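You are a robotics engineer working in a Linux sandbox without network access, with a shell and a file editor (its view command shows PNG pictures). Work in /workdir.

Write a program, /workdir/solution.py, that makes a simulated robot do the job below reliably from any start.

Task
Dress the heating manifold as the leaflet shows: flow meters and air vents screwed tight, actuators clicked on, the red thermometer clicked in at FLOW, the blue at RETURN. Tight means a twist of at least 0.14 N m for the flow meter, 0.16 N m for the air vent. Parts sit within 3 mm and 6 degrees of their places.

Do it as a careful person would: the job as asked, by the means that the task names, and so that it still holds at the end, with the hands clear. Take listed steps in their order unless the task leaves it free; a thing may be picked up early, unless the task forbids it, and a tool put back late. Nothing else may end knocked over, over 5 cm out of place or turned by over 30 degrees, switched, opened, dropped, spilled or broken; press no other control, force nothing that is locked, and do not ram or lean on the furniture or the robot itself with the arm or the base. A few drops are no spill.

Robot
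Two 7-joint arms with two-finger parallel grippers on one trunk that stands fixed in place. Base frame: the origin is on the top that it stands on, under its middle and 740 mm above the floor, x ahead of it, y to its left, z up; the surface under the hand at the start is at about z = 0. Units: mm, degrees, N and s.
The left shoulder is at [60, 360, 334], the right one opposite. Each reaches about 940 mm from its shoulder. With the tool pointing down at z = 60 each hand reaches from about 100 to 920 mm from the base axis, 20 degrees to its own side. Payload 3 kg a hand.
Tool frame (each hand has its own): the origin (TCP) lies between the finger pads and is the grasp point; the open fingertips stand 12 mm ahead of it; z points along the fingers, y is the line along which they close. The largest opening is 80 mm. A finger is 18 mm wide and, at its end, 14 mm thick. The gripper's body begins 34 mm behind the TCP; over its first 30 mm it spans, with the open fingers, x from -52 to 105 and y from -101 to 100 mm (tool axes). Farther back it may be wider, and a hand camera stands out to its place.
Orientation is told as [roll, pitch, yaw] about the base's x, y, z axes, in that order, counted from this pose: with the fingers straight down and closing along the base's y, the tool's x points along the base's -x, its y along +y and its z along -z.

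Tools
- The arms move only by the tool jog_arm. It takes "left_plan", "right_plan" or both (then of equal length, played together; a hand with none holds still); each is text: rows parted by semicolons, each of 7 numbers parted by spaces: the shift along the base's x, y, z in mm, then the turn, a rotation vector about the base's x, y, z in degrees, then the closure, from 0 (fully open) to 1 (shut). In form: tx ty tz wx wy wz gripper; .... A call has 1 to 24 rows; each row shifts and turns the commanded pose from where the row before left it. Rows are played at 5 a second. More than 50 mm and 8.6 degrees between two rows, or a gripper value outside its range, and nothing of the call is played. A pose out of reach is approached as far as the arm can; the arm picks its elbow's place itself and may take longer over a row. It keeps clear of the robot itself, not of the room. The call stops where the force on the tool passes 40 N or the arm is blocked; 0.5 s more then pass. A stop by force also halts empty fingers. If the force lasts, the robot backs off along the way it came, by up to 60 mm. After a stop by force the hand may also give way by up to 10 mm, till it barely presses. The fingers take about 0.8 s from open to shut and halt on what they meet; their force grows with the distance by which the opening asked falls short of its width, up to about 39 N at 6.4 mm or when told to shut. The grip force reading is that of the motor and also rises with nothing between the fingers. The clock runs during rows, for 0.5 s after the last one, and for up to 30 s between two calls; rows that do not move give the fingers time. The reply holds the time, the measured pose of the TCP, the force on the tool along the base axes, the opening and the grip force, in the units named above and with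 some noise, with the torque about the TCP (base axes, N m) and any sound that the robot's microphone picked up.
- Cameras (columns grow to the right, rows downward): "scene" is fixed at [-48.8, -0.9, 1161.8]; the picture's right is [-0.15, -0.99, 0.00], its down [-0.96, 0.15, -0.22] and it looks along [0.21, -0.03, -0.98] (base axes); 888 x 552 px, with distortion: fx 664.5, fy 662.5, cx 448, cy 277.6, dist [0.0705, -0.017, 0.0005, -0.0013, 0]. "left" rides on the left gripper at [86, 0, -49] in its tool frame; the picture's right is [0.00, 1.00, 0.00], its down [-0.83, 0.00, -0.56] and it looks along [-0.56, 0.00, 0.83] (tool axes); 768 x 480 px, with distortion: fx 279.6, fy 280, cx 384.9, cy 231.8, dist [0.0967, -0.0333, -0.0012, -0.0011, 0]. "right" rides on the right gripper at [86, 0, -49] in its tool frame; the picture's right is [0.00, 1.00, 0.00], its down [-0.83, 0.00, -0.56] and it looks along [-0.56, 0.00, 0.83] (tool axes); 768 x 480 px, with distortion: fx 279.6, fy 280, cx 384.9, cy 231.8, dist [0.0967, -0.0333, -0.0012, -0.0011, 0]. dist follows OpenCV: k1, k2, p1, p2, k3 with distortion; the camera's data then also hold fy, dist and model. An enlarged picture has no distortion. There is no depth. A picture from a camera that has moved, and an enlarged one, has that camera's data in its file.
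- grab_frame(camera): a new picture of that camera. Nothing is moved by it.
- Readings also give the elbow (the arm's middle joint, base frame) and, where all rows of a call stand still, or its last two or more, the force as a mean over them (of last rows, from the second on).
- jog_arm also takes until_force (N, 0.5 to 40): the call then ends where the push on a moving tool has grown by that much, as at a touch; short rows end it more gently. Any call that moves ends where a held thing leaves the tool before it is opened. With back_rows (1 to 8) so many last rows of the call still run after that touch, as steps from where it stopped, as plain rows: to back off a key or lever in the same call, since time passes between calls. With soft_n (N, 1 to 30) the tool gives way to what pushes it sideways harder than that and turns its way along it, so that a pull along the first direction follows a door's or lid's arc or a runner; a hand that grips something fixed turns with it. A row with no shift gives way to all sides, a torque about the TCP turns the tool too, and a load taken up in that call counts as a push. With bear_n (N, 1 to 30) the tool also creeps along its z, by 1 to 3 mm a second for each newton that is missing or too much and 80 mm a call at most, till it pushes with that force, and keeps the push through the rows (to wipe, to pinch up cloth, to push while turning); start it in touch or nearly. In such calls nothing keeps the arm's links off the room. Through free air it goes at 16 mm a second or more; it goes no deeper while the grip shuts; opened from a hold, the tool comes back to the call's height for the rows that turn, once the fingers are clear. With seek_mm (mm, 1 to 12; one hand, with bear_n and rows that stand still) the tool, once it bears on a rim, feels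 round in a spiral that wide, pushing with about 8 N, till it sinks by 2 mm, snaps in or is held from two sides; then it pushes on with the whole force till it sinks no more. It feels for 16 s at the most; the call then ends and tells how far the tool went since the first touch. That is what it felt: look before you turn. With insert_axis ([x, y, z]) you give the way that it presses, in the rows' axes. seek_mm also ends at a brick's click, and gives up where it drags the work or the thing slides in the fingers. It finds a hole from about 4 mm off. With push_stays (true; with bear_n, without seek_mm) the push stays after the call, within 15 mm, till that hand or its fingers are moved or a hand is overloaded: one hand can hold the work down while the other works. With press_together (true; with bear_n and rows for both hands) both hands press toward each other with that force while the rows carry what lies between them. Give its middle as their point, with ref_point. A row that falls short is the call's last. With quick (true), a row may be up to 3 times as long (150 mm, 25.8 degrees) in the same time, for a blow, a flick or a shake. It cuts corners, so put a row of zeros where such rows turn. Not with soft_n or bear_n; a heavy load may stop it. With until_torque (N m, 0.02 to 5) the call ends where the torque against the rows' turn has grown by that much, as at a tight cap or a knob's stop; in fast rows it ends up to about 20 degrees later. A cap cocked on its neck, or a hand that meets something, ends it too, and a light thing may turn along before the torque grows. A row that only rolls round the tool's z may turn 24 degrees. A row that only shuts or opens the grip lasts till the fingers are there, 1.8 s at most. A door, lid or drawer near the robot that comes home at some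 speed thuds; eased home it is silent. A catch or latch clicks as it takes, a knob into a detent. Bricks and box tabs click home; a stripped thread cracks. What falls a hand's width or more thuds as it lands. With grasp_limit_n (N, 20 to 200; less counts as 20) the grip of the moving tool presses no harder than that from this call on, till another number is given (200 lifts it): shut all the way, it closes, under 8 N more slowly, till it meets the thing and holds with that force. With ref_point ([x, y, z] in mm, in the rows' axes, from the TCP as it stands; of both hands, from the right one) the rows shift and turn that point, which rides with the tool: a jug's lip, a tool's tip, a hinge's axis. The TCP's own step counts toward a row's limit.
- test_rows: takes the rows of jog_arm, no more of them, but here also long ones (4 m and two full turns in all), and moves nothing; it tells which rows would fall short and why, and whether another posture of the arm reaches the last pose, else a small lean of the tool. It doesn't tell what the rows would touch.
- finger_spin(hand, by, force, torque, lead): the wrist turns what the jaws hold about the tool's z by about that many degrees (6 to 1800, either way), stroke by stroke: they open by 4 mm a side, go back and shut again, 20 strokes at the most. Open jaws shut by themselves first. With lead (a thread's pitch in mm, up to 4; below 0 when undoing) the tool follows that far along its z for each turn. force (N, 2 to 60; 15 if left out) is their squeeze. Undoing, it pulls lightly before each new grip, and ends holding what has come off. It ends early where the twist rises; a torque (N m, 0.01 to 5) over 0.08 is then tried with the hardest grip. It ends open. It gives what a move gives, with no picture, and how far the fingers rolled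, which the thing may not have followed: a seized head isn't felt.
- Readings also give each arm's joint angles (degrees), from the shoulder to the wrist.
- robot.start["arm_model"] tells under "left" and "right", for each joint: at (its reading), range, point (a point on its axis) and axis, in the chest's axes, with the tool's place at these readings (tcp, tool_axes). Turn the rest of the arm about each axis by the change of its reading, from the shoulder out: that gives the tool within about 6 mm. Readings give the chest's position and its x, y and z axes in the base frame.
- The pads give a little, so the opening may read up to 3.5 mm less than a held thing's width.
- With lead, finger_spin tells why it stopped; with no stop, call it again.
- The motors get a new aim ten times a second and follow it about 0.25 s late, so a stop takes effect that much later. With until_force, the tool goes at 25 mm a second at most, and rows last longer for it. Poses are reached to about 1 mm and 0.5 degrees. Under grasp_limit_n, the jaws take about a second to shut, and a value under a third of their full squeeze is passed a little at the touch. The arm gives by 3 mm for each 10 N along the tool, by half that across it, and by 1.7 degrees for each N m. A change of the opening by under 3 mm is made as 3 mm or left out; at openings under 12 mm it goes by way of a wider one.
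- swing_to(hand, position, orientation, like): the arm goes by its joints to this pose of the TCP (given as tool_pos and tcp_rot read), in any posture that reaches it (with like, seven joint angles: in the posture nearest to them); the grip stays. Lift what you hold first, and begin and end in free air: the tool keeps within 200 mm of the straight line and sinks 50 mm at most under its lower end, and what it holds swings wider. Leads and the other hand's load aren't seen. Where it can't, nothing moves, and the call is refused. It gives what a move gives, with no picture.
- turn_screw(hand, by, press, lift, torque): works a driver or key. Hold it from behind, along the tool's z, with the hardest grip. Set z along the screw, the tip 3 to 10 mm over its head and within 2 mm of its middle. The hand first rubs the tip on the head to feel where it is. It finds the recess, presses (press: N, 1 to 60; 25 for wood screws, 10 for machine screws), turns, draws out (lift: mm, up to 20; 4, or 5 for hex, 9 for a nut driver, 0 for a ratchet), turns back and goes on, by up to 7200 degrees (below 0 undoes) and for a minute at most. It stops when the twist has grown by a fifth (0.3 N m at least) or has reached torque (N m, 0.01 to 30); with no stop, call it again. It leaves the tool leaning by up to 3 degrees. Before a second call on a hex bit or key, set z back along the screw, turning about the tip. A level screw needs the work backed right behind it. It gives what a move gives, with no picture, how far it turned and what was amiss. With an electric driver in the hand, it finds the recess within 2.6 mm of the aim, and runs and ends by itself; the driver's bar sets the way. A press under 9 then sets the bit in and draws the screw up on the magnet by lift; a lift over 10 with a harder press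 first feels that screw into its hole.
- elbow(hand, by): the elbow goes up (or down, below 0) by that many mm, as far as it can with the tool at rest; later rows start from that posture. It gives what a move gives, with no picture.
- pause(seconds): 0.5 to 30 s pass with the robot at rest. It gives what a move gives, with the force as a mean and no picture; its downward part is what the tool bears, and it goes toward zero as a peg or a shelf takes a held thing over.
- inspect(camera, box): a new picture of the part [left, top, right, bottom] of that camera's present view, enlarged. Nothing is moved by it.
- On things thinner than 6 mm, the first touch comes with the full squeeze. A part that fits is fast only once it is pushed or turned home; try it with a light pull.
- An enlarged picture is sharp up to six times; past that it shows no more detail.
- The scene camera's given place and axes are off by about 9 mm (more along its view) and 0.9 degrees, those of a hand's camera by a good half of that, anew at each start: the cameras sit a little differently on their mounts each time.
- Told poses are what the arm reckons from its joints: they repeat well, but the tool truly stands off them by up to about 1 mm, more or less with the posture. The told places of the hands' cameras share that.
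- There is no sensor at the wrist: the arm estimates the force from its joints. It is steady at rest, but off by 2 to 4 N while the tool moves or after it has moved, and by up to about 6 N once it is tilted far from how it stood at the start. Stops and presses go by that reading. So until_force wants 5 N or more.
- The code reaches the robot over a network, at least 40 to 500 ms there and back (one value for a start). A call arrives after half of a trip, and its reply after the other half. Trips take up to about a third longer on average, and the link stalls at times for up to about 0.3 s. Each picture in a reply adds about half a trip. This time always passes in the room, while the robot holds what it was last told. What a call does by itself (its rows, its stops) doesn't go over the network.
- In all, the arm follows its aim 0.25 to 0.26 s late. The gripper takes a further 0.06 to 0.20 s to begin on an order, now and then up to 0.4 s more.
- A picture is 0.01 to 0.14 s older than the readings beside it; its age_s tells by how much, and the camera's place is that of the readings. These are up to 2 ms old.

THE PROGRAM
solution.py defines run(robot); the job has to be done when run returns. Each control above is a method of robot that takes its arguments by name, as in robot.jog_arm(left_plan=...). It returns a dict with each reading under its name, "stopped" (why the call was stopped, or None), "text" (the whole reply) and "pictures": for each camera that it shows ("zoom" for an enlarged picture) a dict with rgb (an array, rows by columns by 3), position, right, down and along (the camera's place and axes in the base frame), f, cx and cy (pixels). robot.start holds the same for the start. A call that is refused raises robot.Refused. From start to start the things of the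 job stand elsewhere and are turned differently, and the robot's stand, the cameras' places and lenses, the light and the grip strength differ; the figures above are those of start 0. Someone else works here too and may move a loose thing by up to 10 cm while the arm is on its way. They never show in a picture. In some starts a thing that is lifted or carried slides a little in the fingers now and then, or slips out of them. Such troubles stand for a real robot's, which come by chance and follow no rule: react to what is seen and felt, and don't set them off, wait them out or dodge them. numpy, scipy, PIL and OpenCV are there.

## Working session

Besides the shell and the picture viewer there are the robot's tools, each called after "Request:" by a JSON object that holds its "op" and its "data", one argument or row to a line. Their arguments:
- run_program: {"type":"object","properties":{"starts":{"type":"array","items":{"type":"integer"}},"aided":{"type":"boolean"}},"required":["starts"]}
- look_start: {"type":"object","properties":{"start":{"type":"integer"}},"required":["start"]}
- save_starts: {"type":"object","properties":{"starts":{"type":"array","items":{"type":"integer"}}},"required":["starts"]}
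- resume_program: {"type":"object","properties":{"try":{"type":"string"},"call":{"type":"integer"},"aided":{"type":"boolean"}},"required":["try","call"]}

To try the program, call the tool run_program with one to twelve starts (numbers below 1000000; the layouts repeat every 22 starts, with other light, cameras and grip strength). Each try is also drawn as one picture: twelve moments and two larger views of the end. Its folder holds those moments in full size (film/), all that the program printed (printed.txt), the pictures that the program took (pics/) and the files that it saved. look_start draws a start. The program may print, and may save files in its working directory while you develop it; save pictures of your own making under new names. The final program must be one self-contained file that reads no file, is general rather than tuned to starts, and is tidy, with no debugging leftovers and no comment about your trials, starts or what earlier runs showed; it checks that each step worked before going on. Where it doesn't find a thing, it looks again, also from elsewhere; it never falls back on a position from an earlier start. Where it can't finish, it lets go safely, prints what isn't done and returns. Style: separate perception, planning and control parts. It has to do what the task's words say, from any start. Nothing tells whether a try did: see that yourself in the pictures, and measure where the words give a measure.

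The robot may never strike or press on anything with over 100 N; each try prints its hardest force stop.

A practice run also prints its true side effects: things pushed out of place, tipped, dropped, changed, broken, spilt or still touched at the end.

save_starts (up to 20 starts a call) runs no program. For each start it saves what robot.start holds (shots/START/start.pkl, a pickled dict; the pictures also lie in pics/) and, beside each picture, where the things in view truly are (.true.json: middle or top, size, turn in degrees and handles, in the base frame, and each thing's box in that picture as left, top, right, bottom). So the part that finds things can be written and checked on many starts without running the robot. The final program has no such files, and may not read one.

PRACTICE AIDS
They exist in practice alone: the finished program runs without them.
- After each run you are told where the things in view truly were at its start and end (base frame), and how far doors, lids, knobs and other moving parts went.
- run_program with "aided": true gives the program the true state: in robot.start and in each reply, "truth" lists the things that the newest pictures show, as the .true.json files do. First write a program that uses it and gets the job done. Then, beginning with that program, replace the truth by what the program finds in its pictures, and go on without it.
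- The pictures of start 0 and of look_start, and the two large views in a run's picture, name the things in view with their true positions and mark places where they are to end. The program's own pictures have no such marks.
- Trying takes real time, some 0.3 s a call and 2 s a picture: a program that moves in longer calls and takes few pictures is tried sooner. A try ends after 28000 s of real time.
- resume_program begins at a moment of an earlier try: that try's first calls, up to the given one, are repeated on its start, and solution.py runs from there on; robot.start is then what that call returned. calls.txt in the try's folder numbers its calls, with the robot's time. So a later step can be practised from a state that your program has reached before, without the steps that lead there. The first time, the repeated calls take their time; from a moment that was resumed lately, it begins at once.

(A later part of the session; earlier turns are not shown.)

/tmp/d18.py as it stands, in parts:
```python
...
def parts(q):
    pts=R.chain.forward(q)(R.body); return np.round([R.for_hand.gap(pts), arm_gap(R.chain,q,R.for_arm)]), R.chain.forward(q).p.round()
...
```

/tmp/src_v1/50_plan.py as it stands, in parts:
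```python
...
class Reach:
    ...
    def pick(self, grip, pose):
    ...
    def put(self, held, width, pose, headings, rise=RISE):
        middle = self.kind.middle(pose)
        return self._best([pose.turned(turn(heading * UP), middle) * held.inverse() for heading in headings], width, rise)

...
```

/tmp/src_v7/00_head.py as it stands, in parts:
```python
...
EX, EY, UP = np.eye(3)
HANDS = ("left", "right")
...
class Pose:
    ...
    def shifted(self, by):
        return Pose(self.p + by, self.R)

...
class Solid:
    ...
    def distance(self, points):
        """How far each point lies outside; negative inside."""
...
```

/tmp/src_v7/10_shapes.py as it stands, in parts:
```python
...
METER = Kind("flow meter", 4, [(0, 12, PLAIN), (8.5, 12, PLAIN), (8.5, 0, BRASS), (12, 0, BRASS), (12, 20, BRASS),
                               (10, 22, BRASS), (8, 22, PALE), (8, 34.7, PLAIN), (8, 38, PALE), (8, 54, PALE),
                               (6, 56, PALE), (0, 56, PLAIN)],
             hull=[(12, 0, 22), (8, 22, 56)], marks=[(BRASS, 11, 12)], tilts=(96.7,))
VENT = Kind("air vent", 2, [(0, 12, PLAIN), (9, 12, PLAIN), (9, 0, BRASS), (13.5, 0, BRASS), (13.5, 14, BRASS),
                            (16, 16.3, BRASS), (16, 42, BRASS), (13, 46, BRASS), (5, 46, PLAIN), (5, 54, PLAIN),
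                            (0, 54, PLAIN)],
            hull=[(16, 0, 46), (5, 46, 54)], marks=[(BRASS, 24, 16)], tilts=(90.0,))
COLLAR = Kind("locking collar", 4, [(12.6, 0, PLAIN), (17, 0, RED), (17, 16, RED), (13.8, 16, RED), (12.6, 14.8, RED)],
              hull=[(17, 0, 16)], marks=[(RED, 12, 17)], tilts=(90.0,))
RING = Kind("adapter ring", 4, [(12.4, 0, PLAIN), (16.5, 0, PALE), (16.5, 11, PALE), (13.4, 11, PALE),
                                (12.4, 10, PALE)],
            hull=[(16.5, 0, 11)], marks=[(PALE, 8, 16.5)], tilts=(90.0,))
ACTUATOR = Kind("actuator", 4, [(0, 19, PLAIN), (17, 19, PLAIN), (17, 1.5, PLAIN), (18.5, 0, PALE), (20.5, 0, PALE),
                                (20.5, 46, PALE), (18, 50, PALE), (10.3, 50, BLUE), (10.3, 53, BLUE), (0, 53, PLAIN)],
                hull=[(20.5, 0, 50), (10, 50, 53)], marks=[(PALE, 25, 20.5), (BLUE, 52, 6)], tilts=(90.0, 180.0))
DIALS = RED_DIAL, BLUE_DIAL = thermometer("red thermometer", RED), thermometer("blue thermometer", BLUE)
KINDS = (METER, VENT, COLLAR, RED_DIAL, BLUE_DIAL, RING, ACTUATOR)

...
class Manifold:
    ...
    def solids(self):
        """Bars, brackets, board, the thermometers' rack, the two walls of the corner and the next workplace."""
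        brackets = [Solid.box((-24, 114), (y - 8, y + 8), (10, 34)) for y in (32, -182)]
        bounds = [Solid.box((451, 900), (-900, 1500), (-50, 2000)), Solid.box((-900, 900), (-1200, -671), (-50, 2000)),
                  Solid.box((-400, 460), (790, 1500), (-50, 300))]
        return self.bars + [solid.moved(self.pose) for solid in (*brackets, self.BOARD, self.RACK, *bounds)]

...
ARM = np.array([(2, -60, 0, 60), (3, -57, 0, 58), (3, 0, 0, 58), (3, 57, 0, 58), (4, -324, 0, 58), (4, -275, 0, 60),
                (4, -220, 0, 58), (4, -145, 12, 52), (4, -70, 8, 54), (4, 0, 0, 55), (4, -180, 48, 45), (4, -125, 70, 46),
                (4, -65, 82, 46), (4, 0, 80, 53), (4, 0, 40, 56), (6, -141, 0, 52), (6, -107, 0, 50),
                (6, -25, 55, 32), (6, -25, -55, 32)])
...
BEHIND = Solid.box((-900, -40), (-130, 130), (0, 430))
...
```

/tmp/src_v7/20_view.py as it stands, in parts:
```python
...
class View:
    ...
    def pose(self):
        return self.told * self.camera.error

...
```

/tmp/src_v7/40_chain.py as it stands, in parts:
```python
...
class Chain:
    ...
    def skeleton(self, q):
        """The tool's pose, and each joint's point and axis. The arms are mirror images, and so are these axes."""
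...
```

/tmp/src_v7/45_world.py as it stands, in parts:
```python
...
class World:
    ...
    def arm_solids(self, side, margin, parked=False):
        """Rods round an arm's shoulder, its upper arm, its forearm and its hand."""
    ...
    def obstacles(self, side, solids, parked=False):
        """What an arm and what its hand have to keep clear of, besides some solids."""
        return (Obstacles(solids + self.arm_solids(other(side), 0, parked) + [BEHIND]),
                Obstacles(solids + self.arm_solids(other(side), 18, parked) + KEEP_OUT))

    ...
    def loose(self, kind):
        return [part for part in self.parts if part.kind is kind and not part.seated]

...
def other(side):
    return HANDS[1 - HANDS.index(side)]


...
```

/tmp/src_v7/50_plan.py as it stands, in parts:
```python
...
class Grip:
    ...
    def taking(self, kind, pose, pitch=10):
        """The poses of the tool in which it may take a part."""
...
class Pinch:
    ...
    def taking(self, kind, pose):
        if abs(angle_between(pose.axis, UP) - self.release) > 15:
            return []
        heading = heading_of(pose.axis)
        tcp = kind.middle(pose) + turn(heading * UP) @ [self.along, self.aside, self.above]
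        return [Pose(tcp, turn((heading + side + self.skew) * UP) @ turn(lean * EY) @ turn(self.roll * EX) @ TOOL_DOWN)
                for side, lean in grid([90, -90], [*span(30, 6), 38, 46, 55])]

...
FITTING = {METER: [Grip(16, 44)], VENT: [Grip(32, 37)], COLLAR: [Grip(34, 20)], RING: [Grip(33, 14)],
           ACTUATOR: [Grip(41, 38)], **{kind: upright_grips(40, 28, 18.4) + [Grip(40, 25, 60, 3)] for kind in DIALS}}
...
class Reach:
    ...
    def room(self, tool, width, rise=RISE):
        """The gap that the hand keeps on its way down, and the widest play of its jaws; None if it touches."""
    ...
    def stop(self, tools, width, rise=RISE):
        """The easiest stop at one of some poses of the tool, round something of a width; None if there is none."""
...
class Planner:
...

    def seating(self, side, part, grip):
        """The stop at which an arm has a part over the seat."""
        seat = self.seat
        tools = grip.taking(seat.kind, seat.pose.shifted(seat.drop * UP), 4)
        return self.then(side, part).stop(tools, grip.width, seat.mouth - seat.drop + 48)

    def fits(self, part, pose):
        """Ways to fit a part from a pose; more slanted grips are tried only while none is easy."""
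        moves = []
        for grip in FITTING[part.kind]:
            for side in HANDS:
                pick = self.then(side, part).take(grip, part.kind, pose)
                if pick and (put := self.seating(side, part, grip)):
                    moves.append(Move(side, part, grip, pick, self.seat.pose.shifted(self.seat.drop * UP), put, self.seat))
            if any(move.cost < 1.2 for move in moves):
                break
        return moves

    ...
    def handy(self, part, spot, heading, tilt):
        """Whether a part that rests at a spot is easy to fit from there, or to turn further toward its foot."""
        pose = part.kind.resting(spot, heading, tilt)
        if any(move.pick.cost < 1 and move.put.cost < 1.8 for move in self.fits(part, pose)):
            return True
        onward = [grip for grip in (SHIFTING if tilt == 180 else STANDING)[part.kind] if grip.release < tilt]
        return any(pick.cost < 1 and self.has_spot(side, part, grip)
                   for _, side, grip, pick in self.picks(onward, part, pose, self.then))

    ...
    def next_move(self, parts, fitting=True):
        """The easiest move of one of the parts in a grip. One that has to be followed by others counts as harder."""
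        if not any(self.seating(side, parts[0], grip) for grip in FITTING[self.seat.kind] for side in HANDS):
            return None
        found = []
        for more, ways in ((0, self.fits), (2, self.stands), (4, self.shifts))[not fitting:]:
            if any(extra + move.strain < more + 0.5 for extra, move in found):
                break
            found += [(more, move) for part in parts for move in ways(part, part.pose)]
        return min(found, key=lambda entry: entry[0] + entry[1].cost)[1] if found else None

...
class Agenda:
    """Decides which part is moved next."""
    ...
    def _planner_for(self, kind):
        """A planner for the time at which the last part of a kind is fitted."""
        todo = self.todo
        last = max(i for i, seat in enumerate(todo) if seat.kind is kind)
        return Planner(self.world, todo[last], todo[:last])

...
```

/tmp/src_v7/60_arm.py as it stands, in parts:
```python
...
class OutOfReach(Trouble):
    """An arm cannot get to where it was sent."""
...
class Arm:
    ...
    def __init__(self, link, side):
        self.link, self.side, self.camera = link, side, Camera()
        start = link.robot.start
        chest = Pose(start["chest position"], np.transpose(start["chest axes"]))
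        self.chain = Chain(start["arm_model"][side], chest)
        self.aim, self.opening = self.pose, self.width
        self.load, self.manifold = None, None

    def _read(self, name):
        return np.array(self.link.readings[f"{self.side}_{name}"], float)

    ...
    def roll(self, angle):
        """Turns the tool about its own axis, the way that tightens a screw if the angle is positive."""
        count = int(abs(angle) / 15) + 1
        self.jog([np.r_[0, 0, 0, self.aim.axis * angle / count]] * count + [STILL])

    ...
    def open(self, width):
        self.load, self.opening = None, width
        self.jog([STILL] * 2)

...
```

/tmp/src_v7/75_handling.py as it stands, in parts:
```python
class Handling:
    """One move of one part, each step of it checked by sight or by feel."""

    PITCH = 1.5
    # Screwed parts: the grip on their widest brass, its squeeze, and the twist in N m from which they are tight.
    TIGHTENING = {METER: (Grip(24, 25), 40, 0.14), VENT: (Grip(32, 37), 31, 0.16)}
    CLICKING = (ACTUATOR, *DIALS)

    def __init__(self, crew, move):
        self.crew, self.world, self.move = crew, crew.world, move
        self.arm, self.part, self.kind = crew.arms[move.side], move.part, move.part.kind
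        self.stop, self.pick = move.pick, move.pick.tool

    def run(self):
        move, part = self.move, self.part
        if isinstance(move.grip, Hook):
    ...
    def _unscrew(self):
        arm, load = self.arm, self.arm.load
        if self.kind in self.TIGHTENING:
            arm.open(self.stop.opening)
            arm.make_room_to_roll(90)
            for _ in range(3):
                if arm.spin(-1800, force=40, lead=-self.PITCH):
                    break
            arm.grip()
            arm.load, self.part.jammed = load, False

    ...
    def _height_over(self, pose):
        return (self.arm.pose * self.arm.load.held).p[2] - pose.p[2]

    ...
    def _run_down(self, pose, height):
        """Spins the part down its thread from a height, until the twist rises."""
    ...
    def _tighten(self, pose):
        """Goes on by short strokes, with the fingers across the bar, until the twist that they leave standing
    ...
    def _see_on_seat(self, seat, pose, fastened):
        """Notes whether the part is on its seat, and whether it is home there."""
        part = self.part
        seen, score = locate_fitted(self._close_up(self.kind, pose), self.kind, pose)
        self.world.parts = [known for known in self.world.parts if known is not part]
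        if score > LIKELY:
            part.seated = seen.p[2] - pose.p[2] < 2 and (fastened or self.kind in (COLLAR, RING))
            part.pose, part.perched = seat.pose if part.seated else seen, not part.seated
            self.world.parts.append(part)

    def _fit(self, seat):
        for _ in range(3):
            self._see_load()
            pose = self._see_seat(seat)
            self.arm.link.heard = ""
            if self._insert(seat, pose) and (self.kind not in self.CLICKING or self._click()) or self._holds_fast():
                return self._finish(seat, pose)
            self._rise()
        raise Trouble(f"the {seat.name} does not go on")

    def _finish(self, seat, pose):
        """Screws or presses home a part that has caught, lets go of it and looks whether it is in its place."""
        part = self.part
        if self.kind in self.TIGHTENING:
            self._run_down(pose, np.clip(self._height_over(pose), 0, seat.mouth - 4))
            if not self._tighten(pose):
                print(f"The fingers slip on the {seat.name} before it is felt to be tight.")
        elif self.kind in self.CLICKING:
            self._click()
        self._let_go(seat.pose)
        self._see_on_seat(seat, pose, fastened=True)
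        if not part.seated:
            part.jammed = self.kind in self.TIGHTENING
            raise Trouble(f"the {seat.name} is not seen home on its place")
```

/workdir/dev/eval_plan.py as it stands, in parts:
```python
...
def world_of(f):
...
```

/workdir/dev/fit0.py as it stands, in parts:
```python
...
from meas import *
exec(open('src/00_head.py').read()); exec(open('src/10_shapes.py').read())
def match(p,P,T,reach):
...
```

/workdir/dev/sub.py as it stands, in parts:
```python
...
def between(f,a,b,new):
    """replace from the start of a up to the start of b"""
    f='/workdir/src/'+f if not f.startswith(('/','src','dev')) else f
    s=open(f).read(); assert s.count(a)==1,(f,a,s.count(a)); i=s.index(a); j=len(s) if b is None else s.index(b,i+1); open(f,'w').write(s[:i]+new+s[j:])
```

```bash
cd /workdir && export OMP_NUM_THREADS=1 OPENBLAS_NUM_THREADS=1 && cat > /tmp/d1.py <<'E'
exec(open('/workdir/dev/eval_plan.py').read().split("if __name__")[0])
w=world_of('/workdir/dev/worlds/1.pkl'); A=Agenda(w)
P=A._planner_for(VENT); part=w.loose(VENT)[0]; seat=P.seat
r=P.then('left',part); q=np.array([ 69.,  37.,   6., 101.,  -6.,  43., -42.])
tool, points, axes = r.chain.skeleton(q)
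joint, axes, radii = ARM[:, 0], np.vstack([axes, tool.R[:, 1]]), ARM[:, 3]
balls = points[joint] + ARM[:, 1:2] * axes[joint] + ARM[:, 2:3] * axes[joint + 1]
print(points)
D=np.array([s.distance(balls)-radii for s in r.for_arm.solids])
for i in np.argsort(D.min(1))[:4]:
    s=r.for_arm.solids[i]; print(i,len(D),s.pose.p,s.half,D[i].min(),D[i].argmin(),balls[D[i].argmin()])
E
python3 /tmp/d1.py; ls runs/037_start45/film | head -20; grep -n "t=1[12][0-9][0-9]" runs/037_start45/log.txt | head -1
```

```text
[[  60.1   360.    333.9 ]
 [  60.1   360.    333.9 ]
 [ 128.31  182.46  586.26]
 [ 143.64  118.18  536.91]
 [ 218.83 -192.06  308.07]
 [ 218.83 -192.06  308.07]
 [ 237.29 -276.68  199.93]]
68 73 [  60.1 -360.   333.9] [ 50.  50. 112.] 3.881597913346752 13 [ 140.51 -208.36  307.47]
69 73 [ -22.17 -367.22  474.82] [ 70.    70.   195.34] 43.70477722129172 13 [ 140.51 -208.36  307.47]
2 73 [  0.   0. 715.] [ 30.  30. 585.] 47.6089138720921 3 [ 89.01 102.31 540.49]
10 73 [  60. -360.  235.] [ 64.  64. 165.] 54.68339209320368 13 [ 140.51 -208.36  307.47]
00_0s.png
01_36s.png
02_95s.png
03_165s.png
04_297s.png
05_462s.png
06_697s.png
07_1005s.png
08_1387s.png
09_1709s.png
10_1999s.png
11_2307s.png
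428:[447] * finger_spin l {'by': 480, 'force': 15, 'lead': 1.5, 'torque': 0.25} t=1116 [ 325.6 -279.6  103.3] F [-1.  -1.6  0.5] w 48.4 q7 -11.9 T 0.13 fingers rolled: 129.0 | strokes: 4 | stopped: the twist at the wrist rose to the torque asked for
```

```bash
cd /workdir && grep -l "fingers slip on" runs/*/printed.txt; cat dev/tight.py; ls runs/051_start67 | head -5; cat runs/051_start67/*.txt | grep -i -m5 "tight\|torque" | cut -c1-200
```

```text
runs/037_start49/printed.txt
runs/051_start67/printed.txt
import re,sys,glob,numpy as np
for d in sorted(sum((glob.glob('/workdir/runs/'+a+'*') for a in sys.argv[1:]),[])):
    L=[l for l in open(d+'/log.txt')]; cur=None; out=[]
    T=lambda l: float(re.search(r' T (-?[\d.]+)',l)[1])
    for i,l in enumerate(L):
        if 'MOVE' in l: cur=[l.split('MOVE ')[1].split(' h')[0],[],[],[]]; out.append(cur)
        if re.search(r"grasp_limit_n': (40|3\d)\}",l) and i+2<len(L) and ' T ' in L[i+2]:
            cur[1].append(round(T(L[i+1])-T(L[i+2]),2)); cur[2].append(T(L[i+1])); cur[3].append(float(re.search(r' w ([\d.]+)',L[i+1])[1]))
    print(d.split('/')[-1])
    for n,r,h,w in out:
        if r: print('  %-24s n=%2d mean %.2f held %.2f w %.1f'%(n,len(r),np.mean(r),np.mean(h),np.mean(w)),r)
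calls.txt
film
film.png
log.txt
o0057_resting.jpg
[184] * finger_spin l {'by': 480, 'force': 15, 'lead': 1.5, 'torque': 0.25} t=416 [324.9 -65.2 111.2] F [ 0.   1.3 -0.1] w 25.2 q7 -93.7 T 0.09 fingers rolled: 236.0 | strokes: 5 | stopped: the twist 
[257] * finger_spin r {'by': 480, 'force': 15, 'lead': 1.5, 'torque': 0.25} t=619 [ 324.8 -115.4  108.7] F [ 0.2  1.2 -0.9] w 25.4 q7 14.4 T 0.01 fingers rolled: 242.0 | strokes: 5 | stopped: the twis
[328] * finger_spin r {'by': 480, 'force': 15, 'lead': 1.5, 'torque': 0.25} t=820 [ 324.6 -165.5  109.6] F [ 0.   0.9 -0.3] w 25.2 q7 -18.4 T 0.03 fingers rolled: 225.0 | strokes: 5 | stopped: the twi
[423] * finger_spin l {'by': 480, 'force': 15, 'lead': 1.5, 'torque': 0.25} t=1071 [ 323.9 -215.8  109.8] F [0.1 0.7 0.9] w 25.4 q7 -64.1 T 0.02 fingers rolled: 170.0 | strokes: 5 | stopped: the twist
[471] * finger_spin l {'by': 480, 'force': 15, 'lead': 1.5, 'torque': 0.25} t=1230 [ 324.4 -281.   106.9] F [0.1 2.4 0.1] w 48.5 q7 -25.4 T 0.11 fingers rolled: 209.0 | strokes: 4 | stopped: the twist
```

```bash
cd /workdir && python3 dev/tight.py 051 044 041 037_start49; cat runs/037_start49/printed.txt; grep -h "locate_fitted \(air\|flow\)" runs/051_*/log.txt runs/044*/log.txt | sed -E 's/.*locate_fitted//' | tr '\n' ';' | cut -c1-3500
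```

```text
037_start49
  flow meter 1 right       n= 7 mean 0.12 held 0.18 w 23.0 [0.01, 0.13, 0.04, 0.05, 0.31, 0.11, 0.16]
  flow meter 2 right       n= 4 mean 0.20 held 0.23 w 23.0 [0.11, 0.31, 0.1, 0.26]
  flow meter 3 left        n=16 mean 0.06 held 0.00 w 23.0 [0.09, 0.04, 0.03, 0.03, 0.05, 0.11, 0.06, 0.1, 0.02, 0.05, 0.03, 0.09, 0.06, 0.08, 0.05, 0.03]
  flow meter 4 right       n= 4 mean 0.16 held 0.27 w 22.6 [0.13, 0.16, 0.17, 0.16]
  air vent at FLOW left    n= 4 mean 0.17 held 0.05 w 31.4 [0.18, 0.18, 0.15, 0.16]
  air vent at RETURN left  n= 4 mean 0.19 held 0.12 w 31.2 [0.21, 0.19, 0.17, 0.18]
041_start44
  flow meter 1 right       n= 3 mean 0.23 held 0.17 w 22.9 [0.23, 0.26, 0.2]
  flow meter 2 left        n= 3 mean 0.33 held 0.35 w 22.8 [0.28, 0.32, 0.38]
  flow meter 3 right       n= 3 mean 0.20 held 0.29 w 22.6 [0.14, 0.23, 0.22]
  flow meter 4 right       n= 3 mean 0.16 held 0.23 w 22.5 [0.16, 0.23, 0.08]
  air vent at FLOW left    n= 3 mean 0.35 held 0.17 w 31.3 [0.33, 0.36, 0.35]
  air vent at RETURN left  n= 3 mean 0.31 held 0.19 w 31.5 [0.3, 0.28, 0.35]
041_start50
  flow meter 1 left        n= 3 mean 0.15 held 0.18 w 23.1 [0.19, 0.13, 0.14]
  flow meter 2 left        n= 3 mean 0.19 held 0.03 w 23.1 [0.13, 0.25, 0.18]
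  flow meter 3 left        n= 3 mean 0.21 held 0.09 w 23.1 [0.19, 0.23, 0.22]
  flow meter 4 left        n= 3 mean 0.19 held 0.07 w 23.1 [0.21, 0.17, 0.2]
  air vent at FLOW left    n= 3 mean 0.37 held 0.24 w 31.4 [0.39, 0.35, 0.38]
  air vent at RETURN left  n= 3 mean 0.29 held 0.13 w 31.2 [0.37, 0.23, 0.26]
041_start52
  flow meter 1 right       n= 3 mean 0.19 held 0.22 w 22.8 [0.19, 0.17, 0.22]
  flow meter 2 right       n= 3 mean 0.20 held 0.31 w 22.8 [0.16, 0.19, 0.25]
  flow meter 3 left        n= 3 mean 0.21 held 0.31 w 23.2 [0.24, 0.2, 0.2]
  flow meter 4 left        n= 3 mean 0.29 held 0.42 w 22.8 [0.27, 0.35, 0.26]
  air vent at FLOW right   n= 3 mean 0.39 held 0.38 w 31.2 [0.39, 0.4, 0.39]
  air vent at RETURN left  n= 3 mean 0.48 held 0.45 w 31.2 [0.48, 0.5, 0.46]
041_start53
  flow meter 1 left        n= 3 mean 0.28 held 0.21 w 23.0 [0.4, 0.2, 0.25]
  flow meter 2 left        n= 3 mean 0.16 held 0.17 w 23.0 [0.13, 0.2, 0.14]
  flow meter 3 left        n= 3 mean 0.24 held 0.27 w 23.0 [0.16, 0.29, 0.26]
  flow meter 4 left        n= 3 mean 0.22 held 0.18 w 22.8 [0.18, 0.24, 0.23]
  air vent at FLOW left    n= 3 mean 0.43 held 0.45 w 31.5 [0.44, 0.53, 0.31]
  air vent at RETURN left  n= 3 mean 0.34 held 0.38 w 31.2 [0.45, 0.33, 0.25]
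041_start54
  flow meter 1 left        n= 3 mean 0.15 held 0.17 w 22.8 [0.2, 0.13, 0.13]
  flow meter 2 left        n= 4 mean 0.15 held 0.14 w 22.8 [0.16, 0.04, 0.18, 0.21]
  flow meter 3 right       n= 6 mean 0.11 held 0.04 w 23.1 [0.05, 0.12, 0.06, 0.09, 0.12, 0.23]
  flow meter 4 left        n= 3 mean 0.20 held 0.19 w 23.1 [0.23, 0.18, 0.18]
  air vent at FLOW right   n= 3 mean 0.21 held 0.28 w 31.1 [0.12, 0.28, 0.23]
  air vent at RETURN left  n= 3 mean 0.36 held 0.35 w 31.1 [0.34, 0.38, 0.36]
044_start55
  flow meter 1 right       n= 3 mean 0.23 held 0.21 w 23.0 [0.22, 0.24, 0.23]
  flow meter 2 right       n= 3 mean 0.32 held 0.34 w 22.7 [0.18, 0.4, 0.37]
  flow meter 3 right       n= 3 mean 0.32 held 0.44 w 23.0 [0.26, 0.32, 0.39]
  flow meter 4 right       n= 3 mean 0.32 held 0.31 w 22.7 [0.31, 0.32, 0.32]
  air vent at FLOW right   n= 3 mean 0.35 held 0.37 w 31.3 [0.32, 0.32, 0.41]
  air vent at RETURN right n= 3 mean 0.28 held 0.27 w 31.3 [0.25, 0.18, 0.4]
044_start56
  flow meter 1 left        n= 3 mean 0.22 held 0.33 w 22.7 [0.21, 0.24, 0.2]
  flow meter 2 right       n= 3 mean 0.26 held 0.35 w 22.8 [0.26, 0.3, 0.23]
  flow meter 3 left        n= 3 mean 0.28 held 0.43 w 23.0 [0.24, 0.29, 0.32]
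  flow meter 4 right       n= 3 mean 0.28 held 0.33 w 23.0 [0.27, 0.33, 0.25]
  air vent at FLOW left    n= 3 mean 0.45 held 0.62 w 31.4 [0.45, 0.49, 0.41]
  air vent at RETURN left  n= 3 mean 0.41 held 0.67 w 31.4 [0.41, 0.49, 0.33]
044_start58
  flow meter 1 right       n= 3 mean 0.26 held 0.32 w 23.0 [0.3, 0.33, 0.16]
  flow meter 2 right       n= 3 mean 0.27 held 0.21 w 22.9 [0.24, 0.28, 0.29]
  flow meter 3 right       n= 3 mean 0.26 held 0.16 w 23.0 [0.24, 0.27, 0.27]
  flow meter 4 right       n= 3 mean 0.29 held 0.14 w 23.0 [0.32, 0.27, 0.29]
  air vent at FLOW left    n= 3 mean 0.29 held 0.28 w 31.4 [0.31, 0.31, 0.24]
  air vent at RETURN left  n= 3 mean 0.37 held 0.47 w 31.5 [0.37, 0.34, 0.39]
044_start59
  flow meter 1 right       n= 3 mean 0.35 held 0.31 w 23.2 [0.37, 0.41, 0.27]
  flow meter 2 left        n= 3 mean 0.26 held 0.29 w 22.8 [0.26, 0.25, 0.26]
  flow meter 3 left        n= 3 mean 0.26 held 0.42 w 23.2 [0.25, 0.26, 0.27]
  flow meter 4 left        n= 5 mean 0.20 held 0.36 w 23.2 [0.24, 0.2, 0.05, 0.25, 0.26]
  air vent at FLOW right   n= 3 mean 0.49 held 0.51 w 31.4 [0.44, 0.45, 0.59]
  air vent at RETURN left  n= 3 mean 0.41 held 0.56 w 31.5 [0.38, 0.45, 0.41]
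044_start60
  flow meter 1 right       n= 3 mean 0.22 held 0.21 w 22.8 [0.21, 0.23, 0.22]
  flow meter 2 left        n= 3 mean 0.26 held 0.35 w 22.8 [0.24, 0.29, 0.25]
  flow meter 3 left        n= 3 mean 0.23 held 0.21 w 22.9 [0.22, 0.25, 0.22]
  flow meter 4 right       n= 3 mean 0.23 held 0.21 w 22.8 [0.21, 0.22, 0.26]
  air vent at FLOW right   n= 3 mean 0.41 held 0.32 w 31.5 [0.4, 0.41, 0.42]
  air vent at RETURN left  n= 3 mean 0.46 held 0.53 w 31.4 [0.43, 0.45, 0.51]
051_start62
  flow meter 1 right       n= 3 mean 0.25 held 0.30 w 23.0 [0.25, 0.26, 0.25]
  flow meter 2 right       n= 3 mean 0.22 held 0.30 w 22.8 [0.23, 0.21, 0.23]
  flow meter 3 right       n= 3 mean 0.19 held 0.23 w 23.0 [0.22, 0.17, 0.17]
  flow meter 4 right       n= 3 mean 0.23 held 0.32 w 23.0 [0.25, 0.25, 0.2]
  air vent at FLOW left    n= 3 mean 0.43 held 0.42 w 31.2 [0.39, 0.47, 0.42]
  air vent at RETURN left  n= 3 mean 0.45 held 0.49 w 31.2 [0.44, 0.35, 0.56]
051_start63
  flow meter 1 right       n= 3 mean 0.23 held 0.24 w 22.9 [0.24, 0.22, 0.24]
  flow meter 2 right       n= 3 mean 0.42 held 0.49 w 22.9 [0.45, 0.47, 0.34]
  flow meter 3 left        n= 3 mean 0.34 held 0.34 w 22.9 [0.4, 0.34, 0.27]
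  flow meter 4 left        n= 3 mean 0.24 held 0.27 w 22.6 [0.35, 0.23, 0.13]
  air vent at FLOW left    n= 3 mean 0.39 held 0.37 w 31.4 [0.4, 0.36, 0.42]
  air vent at RETURN left  n= 3 mean 0.36 held 0.38 w 31.3 [0.36, 0.37, 0.36]
051_start64
  flow meter 1 left        n= 3 mean 0.29 held 0.29 w 23.0 [0.24, 0.3, 0.32]
  flow meter 2 left        n= 3 mean 0.19 held 0.33 w 23.1 [0.22, 0.25, 0.1]
  flow meter 3 right       n= 3 mean 0.21 held 0.25 w 22.9 [0.21, 0.2, 0.22]
  flow meter 4 right       n= 3 mean 0.23 held 0.19 w 22.9 [0.24, 0.21, 0.24]
  air vent at FLOW left    n= 3 mean 0.46 held 0.52 w 31.3 [0.45, 0.59, 0.33]
  air vent at RETURN left  n= 3 mean 0.36 held 0.35 w 31.5 [0.31, 0.38, 0.38]
051_start65
  flow meter 1 left        n= 3 mean 0.25 held 0.25 w 22.8 [0.32, 0.27, 0.16]
  flow meter 2 left        n= 3 mean 0.24 held 0.26 w 22.8 [0.3, 0.16, 0.25]
  flow meter 3 right       n= 3 mean 0.25 held 0.36 w 22.5 [0.23, 0.27, 0.25]
  flow meter 4 right       n= 3 mean 0.24 held 0.38 w 22.6 [0.23, 0.23, 0.27]
  air vent at FLOW left    n= 3 mean 0.40 held 0.37 w 31.5 [0.38, 0.4, 0.43]
  air vent at RETURN left  n= 3 mean 0.31 held 0.18 w 31.2 [0.27, 0.28, 0.39]
051_start67
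  flow meter 1 left        n= 3 mean 0.19 held 0.23 w 22.8 [0.18, 0.2, 0.19]
  flow meter 2 right       n= 3 mean 0.22 held 0.30 w 22.8 [0.28, 0.19, 0.18]
  flow meter 3 right       n= 3 mean 0.21 held 0.26 w 22.7 [0.22, 0.2, 0.2]
  flow meter 4 left        n= 3 mean 0.27 held 0.36 w 23.0 [0.27, 0.25, 0.28]
  air vent at FLOW left    n= 3 mean 0.34 held 0.38 w 31.4 [0.34, 0.37, 0.32]
  air vent at RETURN left  n=16 mean 0.01 held 0.07 w 31.4 [0.01, 0.04, 0.03, 0.01, 0.02, -0.03, 0.0, -0.03, 0.01, 0.03, 0.0, -0.02, 0.01, -0.01, 0.0, 0.01]
  air vent at RETURN left  n=16 mean -0.02 held 0.06 w 31.4 [-0.02, -0.01, 0.0, 0.01, -0.03, -0.04, -0.06, -0.09, -0.02, 0.0, 0.03, -0.03, 0.03, 0.03, -0.04, 0.0]
The fingers slip on the flow meter 3 before it is felt to be tight.
The manifold is dressed.
calls 1149 t 2216.3 cpu 145
 flow meter d=[-0.1 -0.1 -0.2] ang=0.2 s=0.84; flow meter d=[-0.2 -0.1 -0.4] ang=0.2 s=0.87; flow meter d=[ 0.2 -0.1 -0.3] ang=0.2 s=0.87; flow meter d=[-0.2 -0.1 -0.5] ang=0.2 s=0.88; air vent d=[ 0.4  0.4 -0.5] ang=0.8 s=0.84; air vent d=[ 0.8  0.2 -0.4] ang=0.9 s=0.83; flow meter d=[ 0.1 -0.1 -0.2] ang=0.1 s=0.86; flow meter d=[ 0.2 -0.2 -0.2] ang=0.2 s=0.87; flow meter d=[-0.3  0.1 -0.1] ang=0.0 s=0.85; flow meter d=[-0.2 -0.  -0.2] ang=0.1 s=0.84; air vent d=[ 0.1  0.4 -0.6] ang=0.9 s=0.84; air vent d=[-0.6 -0.5 -0.4] ang=0.8 s=0.86; flow meter d=[ 0.5 -0.2 -0.3] ang=0.1 s=0.87; flow meter d=[ 0.2  0.1 -0.4] ang=0.1 s=0.85; flow meter d=[-0.1 -0.2 -0.4] ang=0.1 s=0.88; flow meter d=[ 0.1 -0.1 -0.3] ang=0.1 s=0.86; air vent d=[ 0.1  0.4 -0.6] ang=0.8 s=0.82; air vent d=[ 0.3  0.4 -0.6] ang=0.8 s=0.84; flow meter d=[ 0.1  0.1 -0.1] ang=0.2 s=0.85; flow meter d=[ 0.1  0.2 -0.2] ang=0.2 s=0.83; flow meter d=[ 0.2  0.  -0.3] ang=0.1 s=0.87; flow meter d=[-0.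  -0.2 -0.5] ang=0.1 s=0.86; air vent d=[ 0.6  0.6 -0.3] ang=1.0 s=0.83; air vent d=[ 0.   0.7 -0.4] ang=1.0 s=0.83; flow meter d=[ 0.  -0.3 -0. ] ang=0.2 s=0.85; flow meter d=[ 0.2 -0.1 -0.1] ang=0.2 s=0.87; flow meter d=[ 0.2 -0.  -0.1] ang=0.1 s=0.84; flow meter d=[ 0.1 -0.  -0.5] ang=0.1 s=0.82; air vent d=[ 0.3  0.2 -0.2] ang=0.6 s=0.83; air vent d=[-0.2 -0.5  2.7] ang=0.8 s=0.85; air vent d=[-0.1 -0.   0.3] ang=0.8 s=0.85; air vent d=[-0.4 -0.3  3. ] ang=0.8 s=0.85; air vent d=[-0.2  0.2  0. ] ang=0.8 s=0.85; air vent d=[-0.6 -0.   1.7] ang=0.8 s=0.89; flow meter d=[-0.  -0.2 -0.4] ang=0.2 s=0.91; flow meter d=[-0.  -0.4 -0.9] ang=0.2 s=0.87; flow meter d=[ 0.2  0.  -0.2] ang=0.1 s=0.87; flow meter d=[ 0.1 -0.1  0. ] ang=0.2 s=0.86; air vent d=[-0.2 -0.4 -0.5] ang=0.7 s=0.86; air vent d=[-0.3 -0.2 -0.5] ang=0.7 s=0.86; flow meter d=[ 0.1  0.1 -0.7] ang=0.1 s=0.89; flow meter d=[ 0.3  0.  -0.5] ang=0.1 s=0.84; flow meter d=[-0.2  0.  -0.2] ang=0.1 s=0.85; flow meter d=[ 0.2 -0.1 -0.4] ang=0.2 s=0.87; air vent d=[ 0.2  0.5 -0.6] ang=0.8 s=0.83; air vent d=[ 0.3  0.3 -0.8] ang=0.8 s=0.83; flow meter d=[ 0.9 -0.2 -0.2] ang=0.1 s=0.80; flow meter d=[-0.1  0.3 -0.3] ang=0.1 s=0.88; flow meter d=[-0.   0.2 -0.2] ang=0.1 s=0.85; flow meter d=[ 0.1 -0.1 -0.1] ang=0.1 s=0.84; air vent d=[ 0.3  0.5 -0.2] ang=0.6 s=0.83; air vent d=[ 0.5  0.5 -0.6] ang=0.7 s=0.85; flow meter d=[-0.4  0.  -0.7] ang=0.2 s=0.88; flow meter d=[ 0.   0.1 -0.1] ang=0.1 s=0.86; flow meter d=[ 0.3  0.  -0.3] ang=0.1 s=0.83; flow meter d=[ 0.   0.1 -0.1] ang=0.2 s=0.85; air vent d=[-0.2 -0.5 -0.5] ang=0.7 s=0.87; air vent d=[ 0.5  0.5 -0.2] ang=0.9 s=0.82; flow meter d=[-0.  -0.1  0.1] ang=0.1 s=0.87; flow meter d=[-0.1 -0.1 -0.3] ang=0.1 s=0.86; flow meter d=[ 0.1 -0.1 -0.3] ang=0.1 s=0.83; flow meter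 d=[ 0.2 -0.1 -0.2] ang=0.0 s=0.88; air vent d=[-0.2 -0.5 -0.4] ang=0.8 s=0.87; air vent d=[ 0.1  0.4 -0.4] ang=0.8 s=0.83;
```

```bash
cd /workdir && export OMP_NUM_THREADS=1 OPENBLAS_NUM_THREADS=1 && python3 - <<'E'
import sys; sys.path.insert(0,'dev'); from sub import *
sub('src/45_world.py','self.arm_solids(other(side), 0, parked) + [BEHIND]','self.arm_solids(other(side), -10, parked) + [BEHIND]')
sub('src/60_arm.py','''        self.aim, self.opening = self.pose, self.width
        return "stopped: " in reply["text"]''','''        self.aim, self.opening = self.pose, self.width
        if "no room to roll" in reply["text"]:
            self.open(self.width + 10)
            raise OutOfReach(f"the {self.side} wrist has no room to roll")
        return "stopped: " in reply["text"]''')
sub('src/75_handling.py','''            self._run_down(pose, np.clip(self._height_over(pose), 0, seat.mouth - 4))
            if not self._tighten(pose):
                print(f"The fingers slip on the {seat.name} before it is felt to be tight.")
''','''            for height in (np.clip(self._height_over(pose), 0, seat.mouth - 4), 0):
                self._run_down(pose, height)
                if self._tighten(pose):
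                    break
            else:
                print(f"The fingers slip on the {seat.name} before it is felt to be tight.")
''')
sub('src/75_handling.py','''            part.seated = seen.p[2] - pose.p[2] < 2 and (fastened or self.kind in (COLLAR, RING))
''','''            home = seen.p[2] - pose.p[2] < (1.2 if self.kind in SCREWED else 2)
            part.seated = home and (fastened or self.kind in (COLLAR, RING))
''')
sub('src/10_shapes.py','''KINDS = (METER,''','''SCREWED, CLICKED = (METER, VENT), (ACTUATOR, *DIALS)
KINDS = (METER,''')
s=open('src/75_handling.py').read()
s=s.replace('    CLICKING = (ACTUATOR, *DIALS)\n','').replace('self.CLICKING','CLICKED').replace('in self.TIGHTENING','in SCREWED')
open('src/75_handling.py','w').write(s)
between('src/50_plan.py','    def seating(self, side, part, grip):','    def fits(self','''    def seating(self, side, part, grip):
        """The stop at which an arm has a part over the seat; to screw it on, the hand needs room to roll both ways."""
        seat, reach = self.seat, self.then(side, part)
        tools = grip.taking(seat.kind, seat.pose.shifted(seat.drop * UP), 4)
        if seat.kind in SCREWED:
            free = np.array([bool(reach.room(tool, grip.width)) for tool in tools])
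            tools = list(itertools.compress(tools, np.all([np.roll(free, by) for by in range(-5, 6)], 0)))
        return reach.stop(tools, grip.width, seat.mouth - seat.drop + 48)

    def least_seating_cost(self, part):
        least = np.inf
        for grip, side in itertools.product(FITTING[part.kind], HANDS):
            if least > 0.8 and (put := self.seating(side, part, grip)):
                least = min(least, put.cost)
        return least

''')
sub('src/50_plan.py','''        if any(move.pick.cost < 1 and move.put.cost < 1.8 for move in self.fits(part, pose)):''','''        limit = self.least_seating_cost(part) + 1.2
        if any(move.pick.cost < 1 and move.put.cost < limit for move in self.fits(part, pose)):''')
sub('src/50_plan.py','''        if not any(self.seating(side, parts[0], grip) for grip in FITTING[self.seat.kind] for side in HANDS):
            return None
        found = []
        for more, ways in ((0, self.fits), (2, self.stands), (4, self.shifts))[not fitting:]:
            if any(extra + move.strain < more + 0.5 for extra, move in found):
                break
''','''        found, unavoidable = [], self.least_seating_cost(parts[0])
        if np.isinf(unavoidable):
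            return None
        for more, ways in ((-unavoidable, self.fits), (1.6, self.stands), (3.6, self.shifts))[not fitting:]:
            if any(extra + move.cost < more + 0.8 for extra, move in found):
                break
''')
E
grep -n "SCREWED\|CLICKED" src/*.py; rm -rf /tmp/src_v7 && cp -r src /tmp/src_v7 && (SRC=/tmp/src_v7 nohup python3 dev/eval_plan.py > /tmp/eval7b.txt 2>&1 &)
dev/lg.sh 051_start62 'TROUBLE the|RECOUNT|pinch|t55' 200;  dev/lg.sh 051_start63 'TROUBLE the|RECOUNT|pinch|t55' 200;  dev/lg.sh 051_start64 'TROUBLE the|RECOUNT|pinch|t55' 200;  dev/lg.sh 051_start65 'TROUBLE the|RECOUNT|pinch|t55' 200
```

```text
src/10_shapes.py:128:SCREWED, CLICKED = (METER, VENT), (ACTUATOR, *DIALS)
src/50_plan.py:349:        if seat.kind in SCREWED:
src/75_handling.py:148:        if self.kind in SCREWED:
src/75_handling.py:269:            home = seen.p[2] - pose.p[2] < (1.2 if self.kind in SCREWED else 2)
src/75_handling.py:279:            if self._insert(seat, pose) and (self.kind not in CLICKED or self._click()) or self._holds_fast():
src/75_handling.py:287:        if self.kind in SCREWED:
src/75_handling.py:294:        elif self.kind in CLICKED:
src/75_handling.py:299:            part.jammed = self.kind in SCREWED
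[50] RECOUNT gone [] new 20 missing [] cpu 88
[382] MOVE air vent ~ left pinch9.0 [ 474.3 -190.3   16. ] tilt 90 -> [480. 450.  16.] cost 0.2 0.3 cpu 124
[475] MOVE air vent ~ left pinch9.0 [ 453.4 -105.8   16. ] tilt 90 -> [480. 450.  16.] cost 0.3 0.1 cpu 130
[636] MOVE locking collar ^ left h16.3 t55 s0 r0 [ 42.5 200.3   8. ] tilt 0 -> [480. 350.   8.] cost 1.1 0.2 cpu 140
[754] TROUBLE the fingers did not close on the adapter ring
[762] RECOUNT gone [] new [('adapter ring', [107.0, -163.0, 6.0], 0)] missing [] cpu 151
[50] RECOUNT gone [] new 20 missing [] cpu 82
[155] TROUBLE the flow meter slipped out of the fingers
[163] RECOUNT gone [] new [('flow meter', [455.0, 330.0, 11.0], 97)] missing [] cpu 91
[358] TROUBLE the air vent slipped out of the fingers
[366] RECOUNT gone [] new [('air vent', [433.0, -280.0, 16.0], 90)] missing [] cpu 105
[732] TROUBLE the fingers did not close on the adapter ring
[741] RECOUNT gone [] new [('adapter ring', [107.0, -43.0, 6.0], 0)] missing [] cpu 137
[741] MOVE adapter ring ^ right h16.3 t55 s0 r0 [ 142.4 -236.1    5.5] tilt 0 -> [ 380.  -500.     5.5] cost 0.4 0.4 cpu 139
[788] MOVE adapter ring ^ left h16.3 t55 s0 r0 [107.1 -43.1   5.5] tilt 0 -> [480.  300.    5.5] cost 0.7 0.2 cpu 143
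[51] RECOUNT gone [] new 20 missing [] cpu 80
[51] MOVE blue thermometer ~ right pinch27.0 [462.9  14.9  12.7] tilt 47 -> [180.    0.   13.6] cost 0.8 0.6 cpu 82
[68] MOVE air vent ~ left pinch9.0 [ 440.3 -248.7   16. ] tilt 90 -> [530. 300.  16.] cost 0.5 0.5 cpu 92
[313] MOVE flow meter ~ right pinch4.0 [305.9 101.6  11. ] tilt 97 -> [230. 200.  11.] cost 0.1 0.6 cpu 106
[598] TROUBLE the locking collar slipped out of the fingers
[606] RECOUNT gone [] new [('locking collar', [498.0, 58.0, 8.0], 0)] missing [] cpu 126
[615] TROUBLE the locking collar slipped out of the fingers
[624] RECOUNT gone [] new [('locking collar', [498.0, 60.0, 8.0], 0)] missing [] cpu 128
[709] MOVE blue thermometer ~ right pinch24.5 [179.5 -13.   12.6] tilt 47 -> [230.  200.   13.6] cost 0.4 0.8 cpu 137
[798] MOVE adapter ring ^ right h16.3 t55 s0 r0 [ 170.3 -492.1    5.5] tilt 0 -> [380.  200.    5.5] cost 0.3 0.3 cpu 152
[845] MOVE adapter ring ^ right h16.3 t55 s0 r0 [ 200.4 -432.7    5.5] tilt 0 -> [380.  200.    5.5] cost 0.4 0.3 cpu 159
[1043] MOVE actuator ~ right pinch5.0 [ 339.2 -361.2   20.5] tilt 90 -> [ 480.  -450.    20.5] cost 0.4 0.4 cpu 187
[1073] TROUBLE the actuator is not where it was expected
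[1081] RECOUNT gone [] new [('actuator', [460.0, -448.0, 26.0], 180)] missing [] cpu 197
[50] RECOUNT gone [] new 20 missing [] cpu 86
[57] TROUBLE the left arm does not get to its place
[63] RECOUNT gone [] new [] missing [] cpu 89
[63] MOVE adapter ring ^ right h16.3 t55 s0 r0 [ 170.3 -249.     5.5] tilt 0 -> [330.  150.    5.5] cost 1.9 0.1 cpu 90
[256] TROUBLE the flow meter slipped out of the fingers
[265] RECOUNT gone [] new [('flow meter', [428.0, 101.0, 11.0], 97)] missing [] cpu 110
[356] MOVE flow meter ~ right pinch9.0 [250.4  87.6  11. ] tilt 97 -> [280. 300.  11.] cost 0.3 0.3 cpu 123
[786] MOVE adapter ring ^ right h16.3 t55 s0 r0 [ 212.6 -430.5    5.5] tilt 0 -> [380.  200.    5.5] cost 0.4 0.3 cpu 163
[967] TROUBLE the right arm stopped on its way
[968] TROUBLE the actuator slipped out of the fingers
[976] RECOUNT gone [] new [('actuator', [593.0, -588.0, 20.0], 90)] missing [] cpu 193
```

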